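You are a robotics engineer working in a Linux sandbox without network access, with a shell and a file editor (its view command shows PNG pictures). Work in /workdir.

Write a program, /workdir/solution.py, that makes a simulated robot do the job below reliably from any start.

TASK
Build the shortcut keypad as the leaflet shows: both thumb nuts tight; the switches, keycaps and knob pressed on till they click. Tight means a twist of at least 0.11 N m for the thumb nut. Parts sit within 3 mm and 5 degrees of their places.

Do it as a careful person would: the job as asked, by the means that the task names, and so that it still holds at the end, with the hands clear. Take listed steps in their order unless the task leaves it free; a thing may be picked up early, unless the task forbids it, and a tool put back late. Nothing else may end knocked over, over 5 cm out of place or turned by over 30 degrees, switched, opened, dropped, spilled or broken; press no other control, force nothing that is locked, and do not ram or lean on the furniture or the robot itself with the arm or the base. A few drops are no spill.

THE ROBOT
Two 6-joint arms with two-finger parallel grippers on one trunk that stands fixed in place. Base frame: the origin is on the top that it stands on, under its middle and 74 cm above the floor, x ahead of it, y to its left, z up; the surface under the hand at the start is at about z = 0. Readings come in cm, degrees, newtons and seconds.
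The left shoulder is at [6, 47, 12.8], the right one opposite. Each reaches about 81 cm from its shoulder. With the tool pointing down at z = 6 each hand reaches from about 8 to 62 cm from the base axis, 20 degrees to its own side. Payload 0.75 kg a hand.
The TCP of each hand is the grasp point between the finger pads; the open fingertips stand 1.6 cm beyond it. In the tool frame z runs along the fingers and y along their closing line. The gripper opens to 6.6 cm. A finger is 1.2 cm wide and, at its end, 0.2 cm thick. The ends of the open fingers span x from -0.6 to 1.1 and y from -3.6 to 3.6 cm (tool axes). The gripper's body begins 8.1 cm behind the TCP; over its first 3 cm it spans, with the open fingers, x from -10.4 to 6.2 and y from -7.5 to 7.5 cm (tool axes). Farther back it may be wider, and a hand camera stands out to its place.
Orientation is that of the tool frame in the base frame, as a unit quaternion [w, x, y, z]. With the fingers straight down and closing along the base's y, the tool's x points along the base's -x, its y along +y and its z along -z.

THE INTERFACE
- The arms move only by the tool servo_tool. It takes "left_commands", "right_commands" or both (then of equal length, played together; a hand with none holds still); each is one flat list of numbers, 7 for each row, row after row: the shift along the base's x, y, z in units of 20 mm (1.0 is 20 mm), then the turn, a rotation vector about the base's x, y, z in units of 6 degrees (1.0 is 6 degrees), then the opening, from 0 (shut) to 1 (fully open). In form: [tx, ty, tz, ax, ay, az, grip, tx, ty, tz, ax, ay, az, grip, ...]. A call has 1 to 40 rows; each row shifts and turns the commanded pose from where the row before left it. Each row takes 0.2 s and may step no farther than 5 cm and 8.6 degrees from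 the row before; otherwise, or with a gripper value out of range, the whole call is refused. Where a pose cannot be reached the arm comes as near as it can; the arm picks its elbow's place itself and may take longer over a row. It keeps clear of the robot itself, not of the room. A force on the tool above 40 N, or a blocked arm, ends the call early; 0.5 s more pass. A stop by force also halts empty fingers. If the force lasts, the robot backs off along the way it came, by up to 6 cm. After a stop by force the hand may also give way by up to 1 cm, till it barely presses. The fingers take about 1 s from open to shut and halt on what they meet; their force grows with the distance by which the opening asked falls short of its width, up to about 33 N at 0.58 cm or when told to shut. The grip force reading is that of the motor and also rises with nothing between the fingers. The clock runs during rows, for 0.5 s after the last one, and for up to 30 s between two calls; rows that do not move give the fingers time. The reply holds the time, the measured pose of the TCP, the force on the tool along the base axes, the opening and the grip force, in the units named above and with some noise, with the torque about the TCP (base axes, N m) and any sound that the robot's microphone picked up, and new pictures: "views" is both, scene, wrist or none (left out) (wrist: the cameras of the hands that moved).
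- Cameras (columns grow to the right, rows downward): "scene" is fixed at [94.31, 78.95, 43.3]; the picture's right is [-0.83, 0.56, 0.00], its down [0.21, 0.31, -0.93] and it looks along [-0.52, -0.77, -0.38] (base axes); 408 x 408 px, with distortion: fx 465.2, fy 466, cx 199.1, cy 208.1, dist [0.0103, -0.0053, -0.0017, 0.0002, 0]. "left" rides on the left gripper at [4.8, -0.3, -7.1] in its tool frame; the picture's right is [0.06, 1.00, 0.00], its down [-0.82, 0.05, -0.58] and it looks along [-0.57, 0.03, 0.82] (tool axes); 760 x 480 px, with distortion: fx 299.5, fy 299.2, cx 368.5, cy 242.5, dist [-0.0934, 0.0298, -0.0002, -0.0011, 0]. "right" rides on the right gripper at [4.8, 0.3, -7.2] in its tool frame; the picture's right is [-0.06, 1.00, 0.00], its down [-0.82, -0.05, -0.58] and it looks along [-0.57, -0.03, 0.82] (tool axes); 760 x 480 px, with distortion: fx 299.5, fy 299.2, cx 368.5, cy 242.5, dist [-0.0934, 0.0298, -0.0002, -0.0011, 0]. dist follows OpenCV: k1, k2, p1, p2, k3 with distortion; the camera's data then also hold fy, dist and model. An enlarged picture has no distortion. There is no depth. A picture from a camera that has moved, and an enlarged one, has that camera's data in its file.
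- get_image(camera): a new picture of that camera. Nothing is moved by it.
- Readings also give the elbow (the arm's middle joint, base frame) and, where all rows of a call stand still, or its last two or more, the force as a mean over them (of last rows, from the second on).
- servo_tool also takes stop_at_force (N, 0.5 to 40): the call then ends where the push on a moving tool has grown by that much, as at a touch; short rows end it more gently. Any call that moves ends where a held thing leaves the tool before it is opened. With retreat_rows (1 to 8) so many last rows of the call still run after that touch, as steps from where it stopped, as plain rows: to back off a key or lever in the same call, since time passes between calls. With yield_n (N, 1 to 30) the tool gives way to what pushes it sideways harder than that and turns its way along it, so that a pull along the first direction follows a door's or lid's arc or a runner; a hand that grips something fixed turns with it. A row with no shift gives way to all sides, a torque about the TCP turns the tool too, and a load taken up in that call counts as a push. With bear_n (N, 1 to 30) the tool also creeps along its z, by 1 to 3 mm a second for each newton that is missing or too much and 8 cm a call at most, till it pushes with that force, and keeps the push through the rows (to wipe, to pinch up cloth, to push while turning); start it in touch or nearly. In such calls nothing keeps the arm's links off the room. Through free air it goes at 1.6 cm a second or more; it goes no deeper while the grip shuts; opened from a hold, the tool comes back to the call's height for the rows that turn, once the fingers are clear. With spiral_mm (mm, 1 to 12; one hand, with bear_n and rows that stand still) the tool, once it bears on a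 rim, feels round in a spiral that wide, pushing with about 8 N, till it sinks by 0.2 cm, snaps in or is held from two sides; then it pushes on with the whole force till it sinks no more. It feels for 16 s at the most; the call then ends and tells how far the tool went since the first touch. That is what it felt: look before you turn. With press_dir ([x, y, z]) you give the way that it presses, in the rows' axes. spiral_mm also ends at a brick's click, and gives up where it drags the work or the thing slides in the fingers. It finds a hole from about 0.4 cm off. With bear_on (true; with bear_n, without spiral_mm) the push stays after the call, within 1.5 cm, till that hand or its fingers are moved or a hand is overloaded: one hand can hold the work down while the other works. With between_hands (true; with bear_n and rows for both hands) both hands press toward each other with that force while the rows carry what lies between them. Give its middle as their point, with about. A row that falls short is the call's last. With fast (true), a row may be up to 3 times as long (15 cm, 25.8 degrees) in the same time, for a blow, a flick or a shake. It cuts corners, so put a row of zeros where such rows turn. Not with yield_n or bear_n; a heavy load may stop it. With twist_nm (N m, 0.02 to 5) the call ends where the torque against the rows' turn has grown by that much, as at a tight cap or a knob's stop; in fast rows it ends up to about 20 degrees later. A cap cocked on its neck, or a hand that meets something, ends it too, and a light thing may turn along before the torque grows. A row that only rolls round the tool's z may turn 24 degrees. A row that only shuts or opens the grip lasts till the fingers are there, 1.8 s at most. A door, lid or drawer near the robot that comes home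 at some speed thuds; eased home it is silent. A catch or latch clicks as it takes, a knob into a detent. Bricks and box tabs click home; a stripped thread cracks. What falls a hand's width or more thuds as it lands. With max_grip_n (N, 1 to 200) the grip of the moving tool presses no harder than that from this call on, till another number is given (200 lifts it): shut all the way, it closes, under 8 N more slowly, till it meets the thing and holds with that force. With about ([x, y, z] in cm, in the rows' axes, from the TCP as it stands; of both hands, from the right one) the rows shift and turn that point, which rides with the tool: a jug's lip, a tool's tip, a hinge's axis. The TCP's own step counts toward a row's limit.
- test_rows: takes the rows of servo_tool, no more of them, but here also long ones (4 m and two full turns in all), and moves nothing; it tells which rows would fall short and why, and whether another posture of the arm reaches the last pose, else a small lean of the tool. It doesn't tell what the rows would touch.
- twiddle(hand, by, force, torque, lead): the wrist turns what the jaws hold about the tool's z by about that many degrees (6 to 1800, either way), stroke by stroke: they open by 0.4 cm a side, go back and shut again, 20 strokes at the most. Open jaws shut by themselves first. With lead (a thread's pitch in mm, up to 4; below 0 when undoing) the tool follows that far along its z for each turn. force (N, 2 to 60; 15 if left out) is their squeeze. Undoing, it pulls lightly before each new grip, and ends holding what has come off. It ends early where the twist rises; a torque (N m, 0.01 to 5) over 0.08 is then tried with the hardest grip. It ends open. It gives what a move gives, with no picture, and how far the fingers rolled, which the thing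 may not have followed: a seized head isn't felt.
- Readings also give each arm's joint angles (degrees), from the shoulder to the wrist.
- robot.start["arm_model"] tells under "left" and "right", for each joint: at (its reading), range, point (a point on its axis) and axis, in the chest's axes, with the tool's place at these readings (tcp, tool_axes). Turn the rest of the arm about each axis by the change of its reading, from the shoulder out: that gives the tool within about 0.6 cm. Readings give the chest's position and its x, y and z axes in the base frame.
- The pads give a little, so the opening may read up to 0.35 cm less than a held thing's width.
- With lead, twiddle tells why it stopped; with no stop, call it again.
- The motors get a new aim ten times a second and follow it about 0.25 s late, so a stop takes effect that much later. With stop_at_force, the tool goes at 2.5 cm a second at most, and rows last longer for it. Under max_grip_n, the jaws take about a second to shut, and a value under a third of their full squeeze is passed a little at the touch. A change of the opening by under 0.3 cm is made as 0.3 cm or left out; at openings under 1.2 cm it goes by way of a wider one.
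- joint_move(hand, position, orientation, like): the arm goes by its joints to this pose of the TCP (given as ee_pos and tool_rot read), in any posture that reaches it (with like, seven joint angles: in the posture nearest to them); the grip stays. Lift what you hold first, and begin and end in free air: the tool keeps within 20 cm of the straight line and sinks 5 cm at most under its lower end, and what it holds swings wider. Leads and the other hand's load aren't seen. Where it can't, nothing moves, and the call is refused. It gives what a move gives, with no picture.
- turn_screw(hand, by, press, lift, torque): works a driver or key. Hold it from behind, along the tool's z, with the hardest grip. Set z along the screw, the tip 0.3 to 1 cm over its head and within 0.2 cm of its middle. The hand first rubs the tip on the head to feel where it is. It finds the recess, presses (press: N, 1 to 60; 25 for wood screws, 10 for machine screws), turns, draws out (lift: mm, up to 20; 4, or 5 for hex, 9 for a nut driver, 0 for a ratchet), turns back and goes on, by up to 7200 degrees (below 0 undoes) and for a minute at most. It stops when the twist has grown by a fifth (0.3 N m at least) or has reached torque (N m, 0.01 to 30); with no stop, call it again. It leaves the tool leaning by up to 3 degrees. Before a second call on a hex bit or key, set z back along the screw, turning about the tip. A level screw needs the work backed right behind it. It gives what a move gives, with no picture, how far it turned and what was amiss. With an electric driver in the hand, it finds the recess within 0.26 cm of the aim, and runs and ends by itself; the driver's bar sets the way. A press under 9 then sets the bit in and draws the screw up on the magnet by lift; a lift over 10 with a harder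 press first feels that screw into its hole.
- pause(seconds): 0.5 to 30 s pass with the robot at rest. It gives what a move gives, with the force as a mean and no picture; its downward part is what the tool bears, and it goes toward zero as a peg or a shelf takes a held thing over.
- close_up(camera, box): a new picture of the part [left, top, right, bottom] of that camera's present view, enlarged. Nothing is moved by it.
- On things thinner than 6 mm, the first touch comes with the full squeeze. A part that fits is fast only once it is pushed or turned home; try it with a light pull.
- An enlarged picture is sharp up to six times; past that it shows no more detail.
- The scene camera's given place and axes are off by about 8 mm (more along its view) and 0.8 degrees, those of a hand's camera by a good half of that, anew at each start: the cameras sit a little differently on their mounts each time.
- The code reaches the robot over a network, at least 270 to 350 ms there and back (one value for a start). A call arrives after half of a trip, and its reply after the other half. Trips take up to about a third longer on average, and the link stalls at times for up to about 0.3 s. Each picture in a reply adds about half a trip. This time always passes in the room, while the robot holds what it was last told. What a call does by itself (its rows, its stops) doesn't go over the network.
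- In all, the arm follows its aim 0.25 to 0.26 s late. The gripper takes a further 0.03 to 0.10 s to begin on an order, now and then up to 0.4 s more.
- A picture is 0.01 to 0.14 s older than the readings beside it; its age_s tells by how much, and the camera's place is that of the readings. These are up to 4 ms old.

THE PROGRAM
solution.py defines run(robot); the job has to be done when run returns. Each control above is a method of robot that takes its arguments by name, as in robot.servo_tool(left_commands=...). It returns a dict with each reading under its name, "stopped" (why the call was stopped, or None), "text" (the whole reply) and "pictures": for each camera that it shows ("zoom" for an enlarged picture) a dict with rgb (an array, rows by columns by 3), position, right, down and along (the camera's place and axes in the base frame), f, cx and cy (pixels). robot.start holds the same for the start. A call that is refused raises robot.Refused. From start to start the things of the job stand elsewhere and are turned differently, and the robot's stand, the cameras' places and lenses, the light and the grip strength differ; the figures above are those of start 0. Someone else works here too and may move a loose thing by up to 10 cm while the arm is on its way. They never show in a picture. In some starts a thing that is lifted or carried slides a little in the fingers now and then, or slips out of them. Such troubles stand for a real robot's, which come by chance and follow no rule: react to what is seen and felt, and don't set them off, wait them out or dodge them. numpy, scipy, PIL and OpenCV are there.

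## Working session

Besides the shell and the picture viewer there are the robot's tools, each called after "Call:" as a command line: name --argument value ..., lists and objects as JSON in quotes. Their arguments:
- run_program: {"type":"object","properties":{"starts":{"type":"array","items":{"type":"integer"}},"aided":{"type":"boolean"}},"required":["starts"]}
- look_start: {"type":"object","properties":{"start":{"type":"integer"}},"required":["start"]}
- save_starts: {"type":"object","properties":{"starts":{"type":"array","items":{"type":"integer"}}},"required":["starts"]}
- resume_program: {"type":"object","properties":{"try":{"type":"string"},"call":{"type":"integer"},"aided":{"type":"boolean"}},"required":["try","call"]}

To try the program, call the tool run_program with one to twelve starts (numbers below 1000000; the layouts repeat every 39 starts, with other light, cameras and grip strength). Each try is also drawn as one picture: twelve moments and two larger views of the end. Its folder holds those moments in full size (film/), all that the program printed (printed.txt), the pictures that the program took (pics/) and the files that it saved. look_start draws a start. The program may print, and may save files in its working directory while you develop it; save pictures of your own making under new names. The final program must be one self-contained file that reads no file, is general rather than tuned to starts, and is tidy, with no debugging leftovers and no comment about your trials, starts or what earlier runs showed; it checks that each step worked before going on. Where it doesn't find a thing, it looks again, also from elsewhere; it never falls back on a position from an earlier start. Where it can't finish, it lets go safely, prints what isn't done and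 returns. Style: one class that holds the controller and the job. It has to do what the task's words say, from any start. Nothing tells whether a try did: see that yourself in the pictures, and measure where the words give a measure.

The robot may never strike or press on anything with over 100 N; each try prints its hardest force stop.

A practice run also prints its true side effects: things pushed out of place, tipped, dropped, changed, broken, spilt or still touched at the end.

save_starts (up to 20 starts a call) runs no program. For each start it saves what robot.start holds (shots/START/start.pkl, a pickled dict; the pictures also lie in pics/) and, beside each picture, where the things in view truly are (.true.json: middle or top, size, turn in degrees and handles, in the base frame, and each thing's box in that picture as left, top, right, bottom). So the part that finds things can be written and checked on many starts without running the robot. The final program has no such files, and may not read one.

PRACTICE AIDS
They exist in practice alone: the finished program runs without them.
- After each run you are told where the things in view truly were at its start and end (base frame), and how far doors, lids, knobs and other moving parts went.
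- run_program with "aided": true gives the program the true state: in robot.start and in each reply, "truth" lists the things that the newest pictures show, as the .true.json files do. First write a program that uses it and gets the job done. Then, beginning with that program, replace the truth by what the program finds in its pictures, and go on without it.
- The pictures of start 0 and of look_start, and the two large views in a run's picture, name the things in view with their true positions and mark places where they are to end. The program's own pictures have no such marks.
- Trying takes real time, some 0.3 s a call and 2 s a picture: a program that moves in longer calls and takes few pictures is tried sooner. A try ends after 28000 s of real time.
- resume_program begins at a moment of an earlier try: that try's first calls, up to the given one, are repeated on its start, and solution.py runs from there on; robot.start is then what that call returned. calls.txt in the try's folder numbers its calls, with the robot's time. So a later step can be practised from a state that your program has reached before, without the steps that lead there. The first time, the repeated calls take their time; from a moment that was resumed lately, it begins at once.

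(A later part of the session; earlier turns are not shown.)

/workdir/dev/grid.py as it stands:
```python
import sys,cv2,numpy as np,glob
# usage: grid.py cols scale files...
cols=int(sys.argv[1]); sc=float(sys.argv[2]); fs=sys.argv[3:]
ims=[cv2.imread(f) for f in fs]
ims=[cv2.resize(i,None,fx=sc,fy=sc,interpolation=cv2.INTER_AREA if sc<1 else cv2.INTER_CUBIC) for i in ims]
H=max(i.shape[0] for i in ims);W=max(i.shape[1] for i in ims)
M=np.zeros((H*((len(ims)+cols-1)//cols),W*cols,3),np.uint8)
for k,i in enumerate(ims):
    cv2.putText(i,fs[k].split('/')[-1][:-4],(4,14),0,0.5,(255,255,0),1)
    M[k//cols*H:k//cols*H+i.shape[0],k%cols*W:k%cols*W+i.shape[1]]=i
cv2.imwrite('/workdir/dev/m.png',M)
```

```bash
cd /workdir; cat > dev/kin.py <<'E'
import numpy as np, pickle
from scipy.spatial.transform import Rotation as Ro
SH={'left':np.array([6,47,12.8]),'right':np.array([6,-47,12.8])}
def Rz(a): c,s=np.cos(a),np.sin(a); return np.array([[c,-s,0],[s,c,0],[0,0,1]])
def Ry(a): c,s=np.cos(a),np.sin(a); return np.array([[c,0,s],[0,1,0],[-s,0,c]])
def chain(h,q):
    R=Rz(q[0]);p=SH[h].copy();P=[p,p];A=[np.array([0,0,1.]),R[:,1]]
    R=R@Ry(q[1]);p=p+R@[5.955,0,30];P.append(p);A.append(R[:,1])
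    R=R@Ry(q[2]);p=p+R@[0,0,30];P.append(p);A.append(R[:,2])
    R=R@Rz(q[3]);P.append(p);A.append(R[:,1])
    R=R@Ry(q[4]);P.append(p);A.append(R[:,2])
    R=R@Rz(q[5]);p=p+R@[0,0,19.97]
    return p,R,np.array(P),np.array(A)
def ik(h,p,R):
    w=p-19.97*R[:,2]-SH[h]
    q0=np.arctan2(w[1],w[0]);r=np.hypot(w[0],w[1]);d=np.linalg.norm(w)
    L=np.hypot(5.955,30);off=np.arctan2(5.955,30)
    b=np.arccos(np.clip((d*d-L*L-900)/(60*L),-1,1))
    q1=np.arctan2(r,w[2])-np.arctan2(30*np.sin(b),L+30*np.cos(b))-off;q2=b+off
    M=(Rz(q0)@Ry(q1+q2)).T@R
    return np.array([q0,q1,q2,np.arctan2(M[1,2],M[0,2]),np.arccos(M[2,2]),np.arctan2(M[2,1],-M[2,0])])
def jac(h,q):
    p,R,P,A=chain(h,q)
    return np.vstack([np.cross(A,p-P).T,A.T])
def pose(l,h):
    q=l[h+'_tool_rot'];return np.array(l[h+'_ee_pos']),Ro.from_quat([q[1],q[2],q[3],q[0]]).as_matrix()
E
cat > dev/t1.py <<'E'
from kin import *
import re
np.set_printoptions(precision=2,suppress=True,linewidth=200)
log=pickle.load(open('../runs/004_start0/log.pkl','rb'))
lines=[l for l in open('../runs/004_start0/printed.txt') if ' cmd ' in l]
E=[];T=[]
for l,t in zip(log,lines):
    h=t.split()[0]
    a=re.findall(r'\[([^\]]*)\]',t); c=np.array(a[0].split(),float); er=np.array(a[2].split(),float)
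    p,R=pose(l,h); Rc=Ro.from_rotvec(-er,degrees=True).as_matrix()@R
    q=ik(h,p,R);qc=ik(h,c,Rc)
    J=jac(h,q); tau=J[:3].T@l[h+'_contact_force']/100+J[3:].T@l[h+'_moment']
    print(h,np.degrees(q),np.degrees(qc-q),-tau); E.append(np.degrees(qc-q));T.append(-tau)
E=np.array(E);T=np.array(T)
for j in range(6): print(j,np.polyfit(E[8:-4,j],T[8:-4,j],1),np.corrcoef(E[8:-4,j],T[8:-4,j])[0,1])
E
cd dev; python3 t1.py
```

```text
right [ 47.6   32.66  47.4    0.06 101.24  47.61] [-0.18 -0.99 -0.13 -0.06 -0.14 -0.2 ] [ 0.04 -2.03 -1.74  0.05 -0.55 -0.04]
right [36.85 19.96 80.66  0.32 80.57 36.68] [-0.   -0.82  0.22 -0.26 -0.58  0.14] [-0.13  0.38  3.5   0.04  2.35  0.03]
right [36.81 19.91 80.82  0.32 80.47 36.64] [ 0.03 -0.77  0.06 -0.26 -0.47  0.17] [-0.17 -0.05  2.98  0.03  2.17  0.03]
right [36.81 19.88 80.86  0.32 80.45 36.64] [ 0.03 -0.74  0.02 -0.26 -0.46  0.18] [-0.24 -0.2   2.83 -0.04  2.15  0.01]
right [36.77 19.88 80.94  0.32 80.37 36.6 ] [ 0.07 -0.74 -0.06 -0.26 -0.38  0.21] [-0.07  0.28  3.51 -0.    2.42 -0.02]
right [ 33.13  28.73  68.35   1.06  84.84 -69.89] [ 0.23 -0.56  2.03 -1.04 -3.43  0.24] [ 0.18 -0.55 -3.22 -0.   -2.34 -0.02]
right [32.86 28.68 70.27  0.72 81.98 19.66] [ 0.52 -0.5   0.11 -0.74 -0.56  0.72] [-0.31  0.7   2.69 -0.23  1.76  0.01]
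right [ 33.72  28.6   70.86  -1.27  81.83 110.68] [-0.36 -0.44 -0.45  1.29 -0.44 -0.36] [-0.14 -0.36  0.78 -0.12  0.74  0.01]
right [ 32.19  34.07  69.15  -1.34  77.05 109.25] [-0.67  1.73 -2.08  1.4   0.08 -0.79] [-0.04 -1.45 -3.8  -0.14 -2.62 -0.05]
right [ 32.1   34.4   68.58  -1.19  76.85 109.13] [-0.63  1.61 -1.89  1.22  0.48 -0.71] [-0.13 -0.92 -3.4  -0.13 -2.33 -0.  ]
right [ 32.08  34.63  68.15  -1.3   77.02 109.14] [-0.66  1.5  -1.67  1.31  0.32 -0.76] [-0.61 -1.06 -3.48 -0.32 -2.29 -0.02]
right [ 32.01  34.81  67.76  -1.19  77.27 109.03] [-0.66  1.58 -1.74  1.22  0.36 -0.73] [ 0.06 -1.21 -3.96 -0.06 -2.65  0.01]
right [ 31.91  35.03  67.42  -1.18  77.39 108.93] [-0.61  1.56 -1.74  1.22  0.38 -0.68] [-0.23 -1.45 -3.77 -0.18 -2.34 -0.03]
right [ 31.88  35.35  66.93  -1.18  77.55 108.89] [-0.64  1.43 -1.59  1.21  0.37 -0.7 ] [-0.18 -0.62 -3.36 -0.15 -2.42 -0.04]
right [ 31.85  35.54  66.45  -1.29  77.8  108.89] [-0.66  1.36 -1.33  1.3   0.13 -0.74] [-0.15 -1.66 -4.06 -0.19 -2.56 -0.03]
right [ 31.84  35.58  66.39  -1.29  77.83 108.87] [-0.6   1.12 -0.92  1.3  -0.05 -0.67] [ 0.23 -0.55 -2.18  0.01 -1.59 -0.  ]
right [ 31.84  35.58  66.4   -1.29  77.81 108.87] [-0.54  0.93 -0.59  1.3  -0.18 -0.61] [-0.2   1.69  1.46 -0.06  0.34  0.05]
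right [ 31.82  35.55  67.01  -1.26  77.49 108.86] [-0.47  0.8  -0.91  1.28  0.04 -0.55] [-0.49  1.7   2.47 -0.14  1.14  0.04]
right [ 31.84  35.66  67.13  -1.27  77.62 108.88] [-0.43  0.5  -0.69  1.29 -0.24 -0.51] [-0.09  1.63  2.53 -0.01  1.23  0.05]
right [ 31.81  35.63  67.36  -1.2   77.57 108.84] [-0.32  0.32 -0.56  1.19 -0.37 -0.38] [0.17 1.18 2.29 0.11 1.24 0.03]
right [ 31.86  35.68  67.6   -1.28  77.49 109.07] [-0.34  0.1  -0.5   1.31 -0.39 -0.53] [-0.27  0.88  2.46 -0.1   1.54  0.  ]
right [ 31.88  35.67  67.61  -1.28  77.49 109.09] [-0.29 -0.08 -0.18  1.31 -0.53 -0.48] [0.06 1.   2.04 0.12 1.15 0.02]
right [ 31.85  35.6   68.    -1.21  77.32 109.05] [-0.2  -0.21 -0.21  1.2  -0.54 -0.37] [ 0.21  0.75  2.51  0.15  1.62 -0.02]
right [ 31.86  35.58  68.04  -1.21  77.3  108.9 ] [-0.32  0.18 -0.91  1.2  -0.24 -0.39] [ 0.15 -0.54 -1.    0.08 -0.55  0.04]
right [ 31.91  35.59  67.95  -1.32  77.33 108.97] [-0.28  0.28 -1.02  1.34 -0.19 -0.39] [ 0.14 -1.03 -1.79  0.09 -0.99  0.02]
right [ 31.94  35.64  67.51  -1.24  77.51 108.98] [-0.23  0.39 -0.86  1.27 -0.19 -0.31] [ 0.44 -1.83 -3.21  0.19 -1.7   0.  ]
right [ 32.08  35.53  67.67  -1.31  77.32 109.14] [-0.27  0.57 -1.14  1.33 -0.01 -0.36] [ 0.38 -1.24 -2.78  0.16 -1.66 -0.01]
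right [ 32.19  35.57  67.26  -1.27  77.59 109.4 ] [-0.29  0.67 -0.98  1.29 -0.13 -0.47] [ 0.3  -2.18 -3.73  0.13 -1.97  0.03]
right [ 32.25  35.59  67.21  -1.27  77.62 109.45] [-0.25  0.77 -1.14  1.29 -0.07 -0.44] [ 0.25 -1.01 -2.8   0.13 -1.83  0.03]
right [ 32.36  35.65  67.1   -1.27  77.67 109.56] [-0.27  0.83 -1.24  1.29 -0.03 -0.45] [ 0.52 -1.46 -3.07  0.2  -1.84  0.03]
right [ 32.36  35.6   67.14  -1.23  77.58 109.55] [-0.37  0.79 -1.11  1.26  0.02 -0.54] [ 0.46 -1.24 -3.3   0.15 -2.1   0.01]
right [ 32.36  35.61  67.11  -1.23  77.59 109.55] [-0.45  0.65 -0.87  1.26 -0.09 -0.63] [0.11 0.65 0.6  0.1  0.14 0.01]
right [ 32.35  35.59  67.17  -1.23  77.55 109.39] [-0.55  0.56 -0.73  1.26 -0.14 -0.62] [-0.12 -0.07 -0.09 -0.03 -0.09  0.02]
right [ 32.34  35.65  67.12  -1.27  77.65 109.38] [-0.62  0.36 -0.43  1.29 -0.37 -0.7 ] [-0.66  1.84  2.72 -0.23  1.31 -0.02]
right [ 32.2   35.64  67.16  -1.27  77.62 109.24] [-0.58  0.26 -0.26  1.29 -0.43 -0.66] [-0.13  0.93  1.28 -0.01  0.59 -0.01]
right [ 32.16  35.68  67.17  -1.2   77.71 109.19] [-0.62  0.08 -0.03  1.18 -0.65 -0.68] [ 0.14  0.96  1.94  0.12  1.08 -0.01]
right [ 32.    35.6   67.58  -1.28  77.59 109.05] [-0.57  0.06 -0.28  1.3  -0.58 -0.66] [-0.53  0.96  2.68 -0.2   1.68 -0.04]
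right [ 31.96  35.63  67.86  -1.21  77.43 109.  ] [-0.61 -0.1  -0.32  1.2  -0.54 -0.68] [ 0.05  1.02  2.56  0.04  1.53 -0.02]
right [ 31.95  35.62  67.88  -1.21  77.42 108.99] [-0.42  0.14 -0.75  1.2  -0.36 -0.48] [-0.17 -0.53 -0.27 -0.03  0.05  0.01]
right [ 31.95  35.64  67.84  -1.21  77.45 108.99] [-0.41  0.07 -0.81  1.2  -0.23 -0.48] [-0.08 -0.55 -0.26 -0.    0.08 -0.01]
right [ 31.98  35.52  68.02  -1.28  77.23 109.03] [-0.45  0.16 -1.14  1.31  0.18 -0.55] [-0.21 -0.37 -0.15 -0.08  0.18 -0.  ]
right [ 31.99  35.51  68.    -1.32  77.37 109.05] [-0.46  0.09 -1.18  1.34  0.15 -0.56] [ 0.38 -0.95 -0.7   0.13  0.02 -0.03]
right [ 31.98  35.55  67.83  -1.29  77.75 109.03] [-0.45  0.03 -1.17  1.32 -0.02 -0.55] [-0.04 -1.43 -2.03 -0.02 -0.88  0.01]
right [ 31.98  35.53  67.79  -1.28  77.82 109.03] [-0.45  0.   -1.23  1.31  0.08 -0.54] [-0.19 -1.42 -1.91 -0.07 -0.8   0.03]
right [ 31.94  35.57  67.59  -1.21  78.12 108.97] [-0.4  -0.1  -1.12  1.21 -0.11 -0.46] [ 0.07 -2.16 -2.65  0.04 -1.07 -0.02]
right [ 31.97  35.5   67.5   -1.24  78.02 109.01] [-0.45  0.06 -0.99  1.28 -0.08 -0.53] [ 0.01 -1.83 -2.55  0.03 -1.19  0.04]
right [ 31.97  35.52  67.42  -1.24  78.09 109.01] [-0.45  0.09 -0.8   1.28 -0.31 -0.53] [ 0.04 -0.31 -0.04  0.07 -0.02  0.03]
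right [ 31.96  35.48  67.47  -1.21  77.97 108.98] [-0.42  0.13 -0.66  1.19 -0.44 -0.48] [-0.28  0.1   0.35 -0.11  0.12  0.01]
right [ 31.98  35.59  67.26  -1.28  77.93 109.02] [-0.45  0.09 -0.37  1.3  -0.52 -0.53] [ 0.09  0.58  0.86  0.06  0.3  -0.02]
right [ 31.98  35.59  67.26  -1.28  77.93 109.02] [-0.45  0.14 -0.26  1.3  -0.67 -0.53] [-0.13  0.35  0.7  -0.02  0.3   0.01]
right [ 31.95  35.54  67.36  -1.2   77.66 108.98] [-0.41  0.22 -0.23  1.18 -0.6  -0.47] [0.09 0.89 1.54 0.07 0.71 0.02]
right [ 31.96  35.53  67.42  -1.2   77.61 108.99] [-0.42  0.28 -0.18  1.18 -0.71 -0.48] [-0.43  0.64  1.43 -0.12  0.78  0.01]
right [ 31.99  35.52  67.72  -1.27  77.17 109.04] [-0.46  0.36 -0.41  1.29 -0.39 -0.56] [0.18 0.94 2.06 0.08 1.14 0.02]
right [ 31.99  35.5   67.79  -1.27  77.12 109.04] [-0.46  0.28 -0.69  1.3  -0.02 -0.55] [-0.28  0.51  0.7  -0.06  0.38  0.01]
right [ 31.98  35.51  67.85  -1.27  77.06 109.03] [-0.45  0.27 -0.74  1.3   0.04 -0.54] [ 0.13  0.79  1.82  0.12  1.08 -0.02]
right [ 31.95  35.55  67.82  -1.2   77.18 108.99] [-0.41  0.21 -0.69  1.19 -0.12 -0.48] [-0.56  0.27  1.26 -0.2   0.86 -0.01]
left [-25.48   7.22  76.95  -0.04  96.19 -25.25] [ 0.2   0.65 -1.08  0.04  0.11  0.01] [ 0.01 -0.7  -2.83 -0.04 -1.99  0.03]
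left [-19.7   18.35  85.26  -0.07  75.98 -29.33] [ 0.05  0.85 -0.56  0.06  0.16 -0.36] [ 0.54  1.46  1.53  0.15  0.25 -0.03]
left [-18.17  29.51  82.38  -0.08  68.58 -28.13] [ 0.12  0.93 -1.98  0.07  0.54  0.09] [ 0.13 -0.96 -3.38 -0.03 -2.29 -0.03]
left [-17.73  29.7   78.23  -0.81  74.12  62.28] [-0.33 -1.16 -0.62  0.8  -0.28 -0.36] [ 0.3  -1.63 -1.87  0.19 -0.53  0.07]
0 [1.07 0.46] 0.4952234198555378
1 [-0.7   0.15] -0.32273851329063735
2 [4.01 2.99] 0.8428989244167095
3 [-0.01  0.  ] -0.0031191328611473654
4 [-3.33 -0.86] -0.7260679360617156
5 [0.1  0.06] 0.4617247619649784
```

```bash
cd /workdir
cat > dev/core0.py <<'E'
import numpy as np, pickle
from scipy.spatial.transform import Rotation as Ro
SH={'left':np.array([6,47,12.8]),'right':np.array([6,-47,12.8])}
DOWN=np.diag([-1.,1,-1])
def Rz(a): c,s=np.cos(a),np.sin(a); return np.array([[c,-s,0],[s,c,0],[0,0,1]])
def Ry(a): c,s=np.cos(a),np.sin(a); return np.array([[c,0,s],[0,1,0],[-s,0,c]])
def tool(yaw,tilt=0):
    # camera looks toward azimuth yaw; tilt>0: fingers point backwards (camera looks more steeply down)
    return Rz(np.radians(yaw))@Ry(np.radians(tilt))@DOWN
def chain(h,q):
    R=Rz(q[0]);p=SH[h].copy();P=[p,p];A=[np.array([0,0,1.]),R[:,1]]
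    R=R@Ry(q[1]);p=p+R@[5.955,0,30];P.append(p);A.append(R[:,1])
    R=R@Ry(q[2]);p=p+R@[0,0,30];P.append(p);A.append(R[:,2])
    R=R@Rz(q[3]);P.append(p);A.append(R[:,1])
    R=R@Ry(q[4]);P.append(p);A.append(R[:,2])
    R=R@Rz(q[5]);p=p+R@[0,0,19.97]
    return p,R,np.array(P),np.array(A)
def ik(h,p,R):
    w=p-19.97*R[:,2]-SH[h]
    q0=np.arctan2(w[1],w[0]);r=np.hypot(w[0],w[1]);d=np.linalg.norm(w)
    L=np.hypot(5.955,30);off=np.arctan2(5.955,30)
    b=np.arccos(np.clip((d*d-L*L-900)/(60*L),-1,1))
    q1=np.arctan2(r,w[2])-np.arctan2(30*np.sin(b),L+30*np.cos(b))-off;q2=b+off
    M=(Rz(q0)@Ry(q1+q2)).T@R
    return np.array([q0,q1,q2,np.arctan2(M[1,2],M[0,2]),np.arccos(M[2,2]),np.arctan2(M[2,1],-M[2,0])])
class X:
    def __init__(s,robot):
        s.r=robot; s.last=robot.start; s.log=[]
        s.cmd={h:s.pose(h) for h in('left','right')}; s.grip={'left':1,'right':1}
    def pose(s,h):
        q=s.last[h+'_tool_rot']
        return np.array(s.last[h+'_ee_pos']),Ro.from_quat([q[1],q[2],q[3],q[0]]).as_matrix()
    def move(s,h,p,R=None,grip=None,n=None,still=0,**kw):
        p0,R0=s.cmd[h]; p=np.array(p,float); R=R0 if R is None else R
        if grip is not None: s.grip[h]=grip
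        d=p-p0; w=Ro.from_matrix(R@R0.T).as_rotvec(degrees=True)
        n=n or int(max(1,np.ceil(np.linalg.norm(d)/2.5),np.ceil(np.linalg.norm(w)/8)))
        row=list(d/n/2)+list(w/n/6)+[s.grip[h]]
        s.last=s.r.servo_tool(**{h+'_commands':[float(v) for v in row]*n+([0]*6+[s.grip[h]])*still},**kw)
        s.cmd[h]=(p,R)
        pm,Rm=s.pose(h)
        print(h,'t',s.last['t'],'cmd',p.round(2),'err',(pm-p).round(2),Ro.from_matrix(Rm@R.T).as_rotvec(degrees=True).round(1),s.last[h+'_joint angles'],s.last['stopped'])
        s.log.append(dict({k:v for k,v in s.last.items() if k!='pictures'},hand=h,cmd=(p,R)))
    def shot(s,h,tag,box=None):
        r=s.r.get_image(camera=h) if box is None else s.r.close_up(camera=h,box=box)
        pic=list(r['pictures'].values())[0]
        s.log.append(dict({k:v for k,v in s.last.items() if k!='pictures'},hand=h,cmd=s.cmd.get(h),tag=tag,pic=pic,keys=list(r.keys())))
    def save(s): pickle.dump(s.log,open('log.pkl','wb'))
E
cat dev/core0.py - > solution.py <<'E'
def run(robot):
    s=X(robot)
    h='right'
    def go(p,yaw,tilt=0,tag=None,**k):
        s.move(h,p,tool(yaw,tilt),still=2,**k)
        if tag: s.shot(h,tag)
    go([40,-12,21],0)
    for p,yaw,tilt in [([40,-28,14],0,0),([40,-28,14],45,0),([41,-28,14],90,0),([41,-28,14],-45,0),([41,-28,14],-90,0),([41,-30,9],-90,0),([41,-25,9],-90,25),([44,-28,9],-90,0),([47,-30,9],-90,0),([47,-25,8],-90,25),([52,-28,9],-90,0),([53,-28,9],-90,20)]:
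        go(p,yaw,tilt,'A')
    P=np.array([44,-29,9.])
    for d in [(3,0,0),(-3,0,0),(0,3,0),(0,-3,0),(0,0,3),(0,0,-3)]:
        go(P+d,-90); go(P,-90,0,'back')
    for yaw,tilt in [(-75,0),(-105,0),(-90,10),(-90,-10)]:
        go(P,yaw,tilt); go(P,-90,0,'back')
    go([47,-21,7],-90,25,'A'); s.shot(h,'zoom',[230,0,530,200])
    go([40,-20,7],-90,25,'A'); s.shot(h,'zoom',[230,0,530,200])
    go([47,-33,7],-90,25,'A'); s.shot(h,'zoom',[230,50,530,250])
    go([42,-12,14],-90,25,'case')
    go([44,-3,10],-90,30,'case')
    go([44,-4,7],-90,30,'case')
    go([44,-10,7],-90,25,'case'); s.shot(h,'zoom',[230,50,530,250])
    go([43,-10,8],-45,0,'case')
    go([41,-10,8],0,0,'case')
    go([42,-12,8],45,0,'case')
    go([44,-12,7],90,0,'case'); s.shot(h,'zoom',[230,50,530,250])
    go([44,-6,8],90,-20,'case')
    go([30,-45,10],0,0,'fing')
    for g in [.75,.5,.25,0]:
        go([30,-45,10],0,0,None,grip=g,n=4); s.shot(h,'fing')
    s.shot(h,'zoom',[290,140,450,260])
    h='left'
    go([42,25,20],0,0,'B')
    go([48,24,12],0,0,'B')
    go([43,24,12],90,0,'B')
    go([48,24,12],-90,0,'B')
    for p in [(41.2,26),(47,26.3),(53,24),(52.6,31)]:
        go([p[0],p[1],5],0,0,'B'); s.shot(h,'zoom',[300,130,460,260])
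        go([p[0]+3,p[1],5],0,0,'B'); s.shot(h,'zoom',[300,50,460,180])
    go([44,26,5],0,-25,'B'); s.shot(h,'zoom',[280,60,480,260])
    go([50,26,5],0,-25,'B'); s.shot(h,'zoom',[280,60,480,260])
    go([44,12,10],-90,0,'case')
    go([44,7,7],-90,-15,'case'); s.shot(h,'zoom',[230,50,530,250])
    s.save()
E
```

```text
(no output)
```

Call:
run_program --starts '[1]' --aided true

```text
start 1: the program ran to its end; ended at 187 s after 138 calls; force stops 0; side effects: none; picture: runs/005_start1/film.png
truly, at the start (base frame, cm): keypad case middle [43.8, -1.9, 1.6], turned 89.0 degrees; brass weight middle [52.7, -28.0, 0.9], turned 90.0 degrees; keypad board middle [46.7, -27.9, 2.0], turned 90.0 degrees; switch plate middle [39.5, -27.9, 1.5], turned 90.0 degrees; thumb nut middle [53.6, 17.3, 1.1], turned 93.0 degrees; thumb nut middle [53.2, 23.8, 1.1], turned 93.0 degrees; key switch middle [47.7, 16.4, 1.2], turned 93.0 degrees; key switch middle [47.4, 21.4, 1.2], turned 93.0 degrees; key switch middle [47.1, 26.4, 1.2], turned 93.0 degrees; key switch middle [46.8, 31.4, 1.2], turned 93.0 degrees; red keycap middle [41.3, 26.1, 1.0], turned 93.0 degrees; yellow keycap middle [41.9, 16.1, 1.0], turned 93.0 degrees; green keycap middle [41.0, 31.0, 1.0], turned 93.0 degrees; blue keycap middle [41.6, 21.1, 1.0], turned 93.0 degrees; volume knob middle [52.8, 30.8, 1.3], turned 93.0 degrees; leaflet middle [16.0, 0.8, 13.3], turned 90.0 degrees
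truly, at the end (base frame, cm): keypad case middle [43.8, -1.9, 1.6], turned 89.0 degrees; brass weight middle [52.7, -28.0, 0.9], turned 90.0 degrees; keypad board middle [46.7, -27.9, 2.0], turned 90.0 degrees; switch plate middle [39.5, -27.9, 1.5], turned 90.0 degrees; thumb nut middle [53.6, 17.3, 1.1], turned 93.0 degrees; thumb nut middle [52.1, 28.5, 1.1], turned 67.0 degrees; key switch middle [47.7, 16.4, 1.2], turned 93.0 degrees; key switch middle [47.4, 21.4, 1.2], turned 93.0 degrees; key switch middle [47.1, 26.4, 1.2], turned 93.0 degrees; key switch middle [46.8, 31.4, 1.2], turned 93.0 degrees; red keycap middle [41.3, 26.1, 1.0], turned 93.0 degrees; yellow keycap middle [41.9, 16.1, 1.0], turned 93.0 degrees; green keycap middle [41.0, 31.0, 1.0], turned 93.0 degrees; blue keycap middle [41.6, 21.1, 1.0], turned 93.0 degrees; volume knob middle [50.4, 34.7, 1.3], turned 116.0 degrees; keypad switch tray middle [48.0, 24.0, 0.6], turned 93.0 degrees
 t 118.8 cmd [ 30. -45.  10.] err [-0.15 -0.13  0.32] [1.1 0.3 0.1] [3.6, -16.9, 0.0, 132.4, 1.2, 64.8, 2.9] None
right t 121.7 cmd [ 30. -45.  10.] err [-0.22 -0.17  0.31] [1.  0.5 0.1] [3.5, -16.9, 0.0, 132.5, 1.1, 64.9, 2.9] None
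right t 124.7 cmd [ 30. -45.  10.] err [-0.26 -0.22  0.31] [0.9 0.6 0.1] [3.5, -17.0, 0.0, 132.6, 1.0, 65.0, 2.9] None
right t 127.6 cmd [ 30. -45.  10.] err [-0.29 -0.18  0.31] [1.  0.6 0. ] [3.5, -17.0, 0.0, 132.6, 1.2, 65.0, 2.9] None
right t 130.4 cmd [ 30. -45.  10.] err [-0.31 -0.21  0.33] [1.  0.6 0.1] [3.5, -17.1, 0.0, 132.6, 1.1, 65.0, 2.9] None
left t 133.8 cmd [42. 25. 20.] err [-0.47  0.13  0.08] [0.1 0.3 0.2] [31.6, 11.6, 0.0, 80.2, 0.1, 88.5, 31.7] None
left t 136.7 cmd [48. 24. 12.] err [-0.59  0.16  0.04] [0.2 0.3 0.2] [28.8, 24.8, 0.0, 75.8, 0.1, 79.8, 29.0] None
left t 140.9 cmd [43. 24. 12.] err [-0.18  0.23 -1.07] [ 1.9  1.4 -0.3] [32.1, 18.6, 0.0, 87.7, -0.9, 75.8, 122.1] None
left t 147.4 cmd [48. 24. 12.] err [-0.33  0.09 -0.13] [-0.3  1.5  0.1] [28.4, 25.8, 0.0, 74.5, 0.9, 80.8, -61.7] None
left t 151.6 cmd [41.2 26.   5. ] err [-0.25  0.38 -0.94] [ 0.3  1.3 -0.1] [30.4, 18.7, 0.0, 101.9, 0.4, 60.8, 30.0] None
left t 154.4 cmd [44.2 26.   5. ] err [-0.61  0.32  0.01] [-0.3  0.1  0. ] [28.7, 20.8, 0.0, 96.5, 0.4, 62.7, 28.4] None
left t 157.2 cmd [47.  26.3  5. ] err [-0.47  0.2   0.  ] [-0.3  0.1  0. ] [26.7, 25.2, 0.0, 89.4, 0.4, 65.5, 26.5] None
left t 160.0 cmd [50.  26.3  5. ] err [-0.43  0.18 -0.02] [-0.3  0.2  0. ] [25.1, 30.1, 0.0, 81.0, 0.4, 69.0, 24.9] None
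left t 162.8 cmd [53. 24.  5.] err [-0.49  0.49 -0.08] [-0.2  0.2 -0.1] [25.7, 37.2, 0.0, 68.7, 0.4, 74.3, 25.4] None
left t 165.6 cmd [56. 24.  5.] err [-0.48  0.23 -0.12] [-0.2  0.3 -0.1] [24.6, 43.8, 0.0, 56.8, 0.4, 79.6, 24.4] None
left t 168.8 cmd [52.6 31.   5. ] err [-0.39  0.09 -1.41] [ 0.2  1.8 -0.1] [18.8, 33.6, 0.0, 77.8, 0.5, 70.5, 18.5] None
left t 171.7 cmd [55.6 31.   5. ] err [-0.44  0.    0.  ] [-0.2  0.2 -0.1] [17.9, 37.2, 0.0, 68.5, 0.3, 74.5, 17.7] None
left t 175.3 cmd [44. 26.  5.] err [-0.24  0.18 -0.89] [0.6 0.9 0.1] [35.4, 13.0, 0.0, 114.6, -25.1, 35.4, 53.7] None
left t 178.3 cmd [50. 26.  5.] err [-0.34  0.17  0.1 ] [-0.3 -0.1 -0.2] [30.5, 19.1, 0.0, 103.1, -20.3, 37.5, 44.4] None
left t 183.1 cmd [44. 12. 10.] err [-0.06  0.4   0.01] [-0.2  1.4  0.5] [41.9, 34.6, 0.0, 63.3, 1.1, 83.0, -47.7] None
left t 185.5 cmd [44.  7.  7.] err [-0.13  0.21  0.38] [-0.2  0.9  0. ] [42.1, 35.6, 0.0, 68.0, 12.8, 67.3, -51.8] None
```

```bash
cd /workdir/runs/005_start1/pics; ls *.png | tr '\n' ' '; python3 /workdir/dev/grid.py 4 0.55 $(ls *_left.png | tail -n +2)
```

```text
000_left.png 000_right.png 000_scene.png 003_right.png 006_right.png 008_right.png 011_right.png 013_right.png 016_right.png 018_right.png 021_right.png 023_right.png 026_right.png 028_right.png 031_right.png 034_right.png 038_right.png 042_right.png 045_right.png 049_right.png 053_right.png 056_right.png 060_right.png 064_right.png 067_right.png 070_right.png 071_zoom.png 073_right.png 074_zoom.png 077_right.png 078_zoom.png 080_right.png 083_right.png 085_right.png 087_right.png 089_zoom.png 091_right.png 094_right.png 096_right.png 099_right.png 100_zoom.png 102_right.png 105_right.png 107_right.png 109_right.png 112_right.png 114_right.png 115_zoom.png 118_left.png 120_left.png 123_left.png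 125_left.png 128_left.png 129_zoom.png 131_left.png 132_zoom.png 134_left.png 135_zoom.png 138_left.png 139_zoom.png 141_left.png 142_zoom.png 144_left.png 145_zoom.png 148_left.png 149_zoom.png 151_left.png 152_zoom.png 154_left.png 155_zoom.png 158_left.png 159_zoom.png 161_left.png 163_left.png 164_zoom.png 
```

View /workdir/dev/m.png

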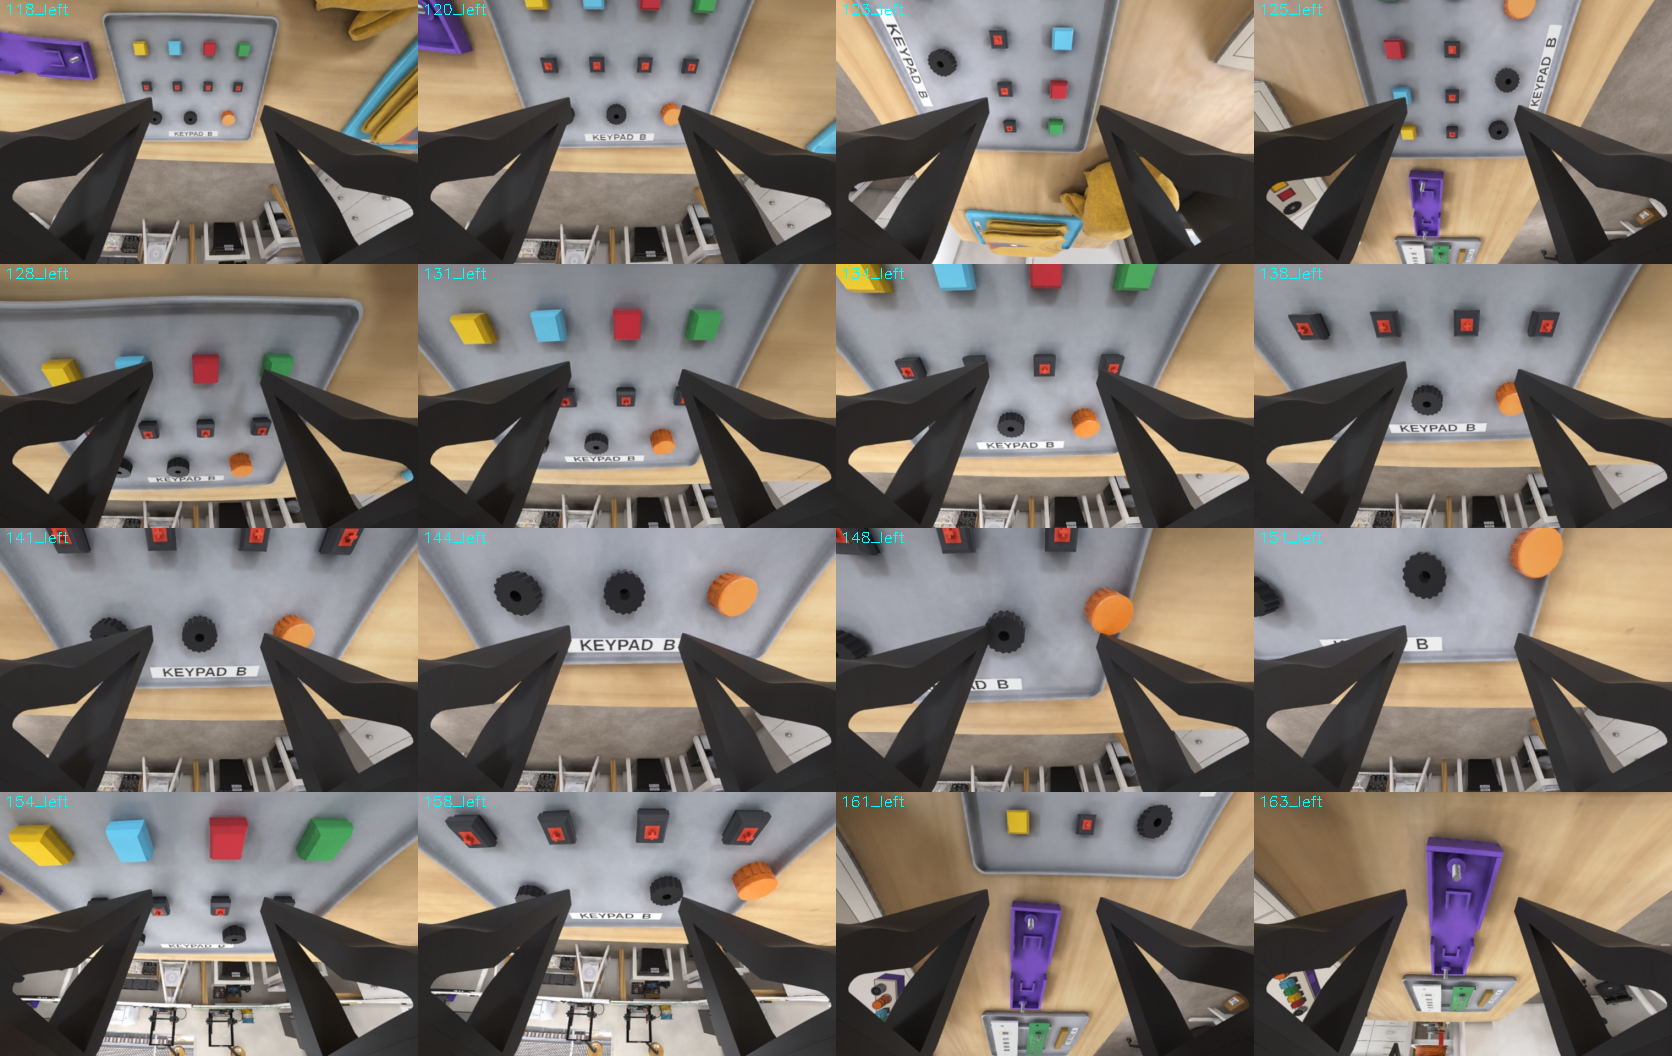

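```bash
cd /workdir/runs/005_start1/pics; python3 /workdir/dev/grid.py 2 1 071_zoom.png 074_zoom.png 083_right.png 089_zoom.png 094_right.png 100_zoom.png 164_zoom.png 115_zoom.png
```

```text
(no output)
```

View /workdir/dev/m.png

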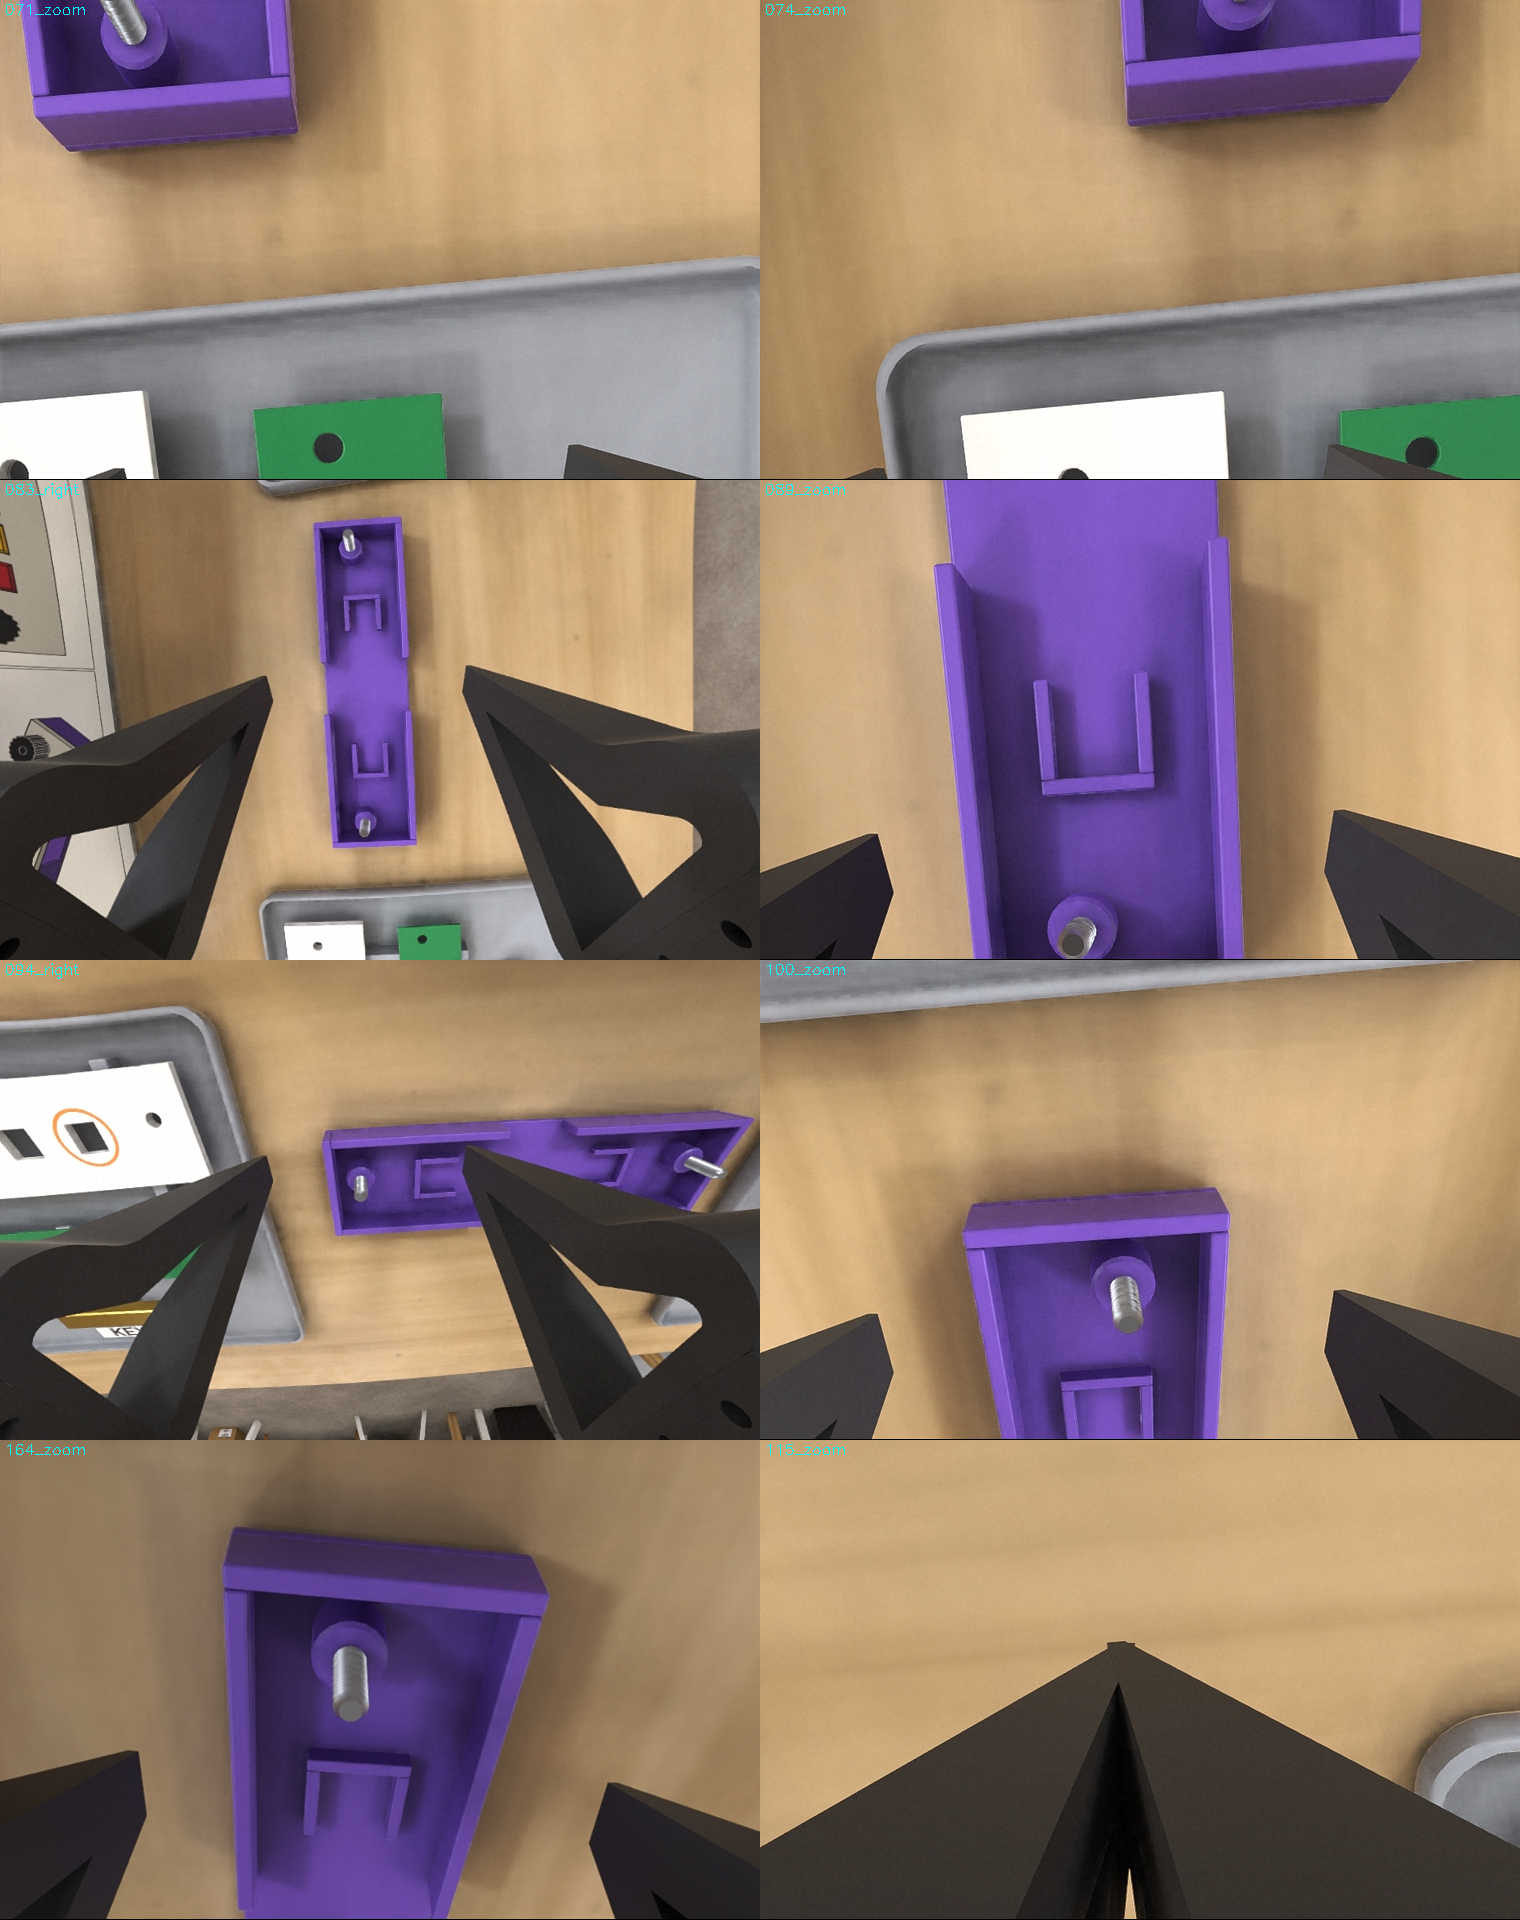

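```bash
cd /workdir; ls . dev runs; cd runs/005_start1/pics; python3 /workdir/dev/grid.py 3 0.8 129_zoom.png 135_zoom.png 139_zoom.png 142_zoom.png 145_zoom.png 149_zoom.png 155_zoom.png 159_zoom.png 078_zoom.png
```

```text
.:
dev
pics
runs
shots
solution.py
start0

dev:
core0.py
grid.py
kin.py
lay.py
m.png
m0.png
m1.png
m2.png
m3.png
mont.py
t1.py

runs:
003_start3
004_start0
005_start1
```

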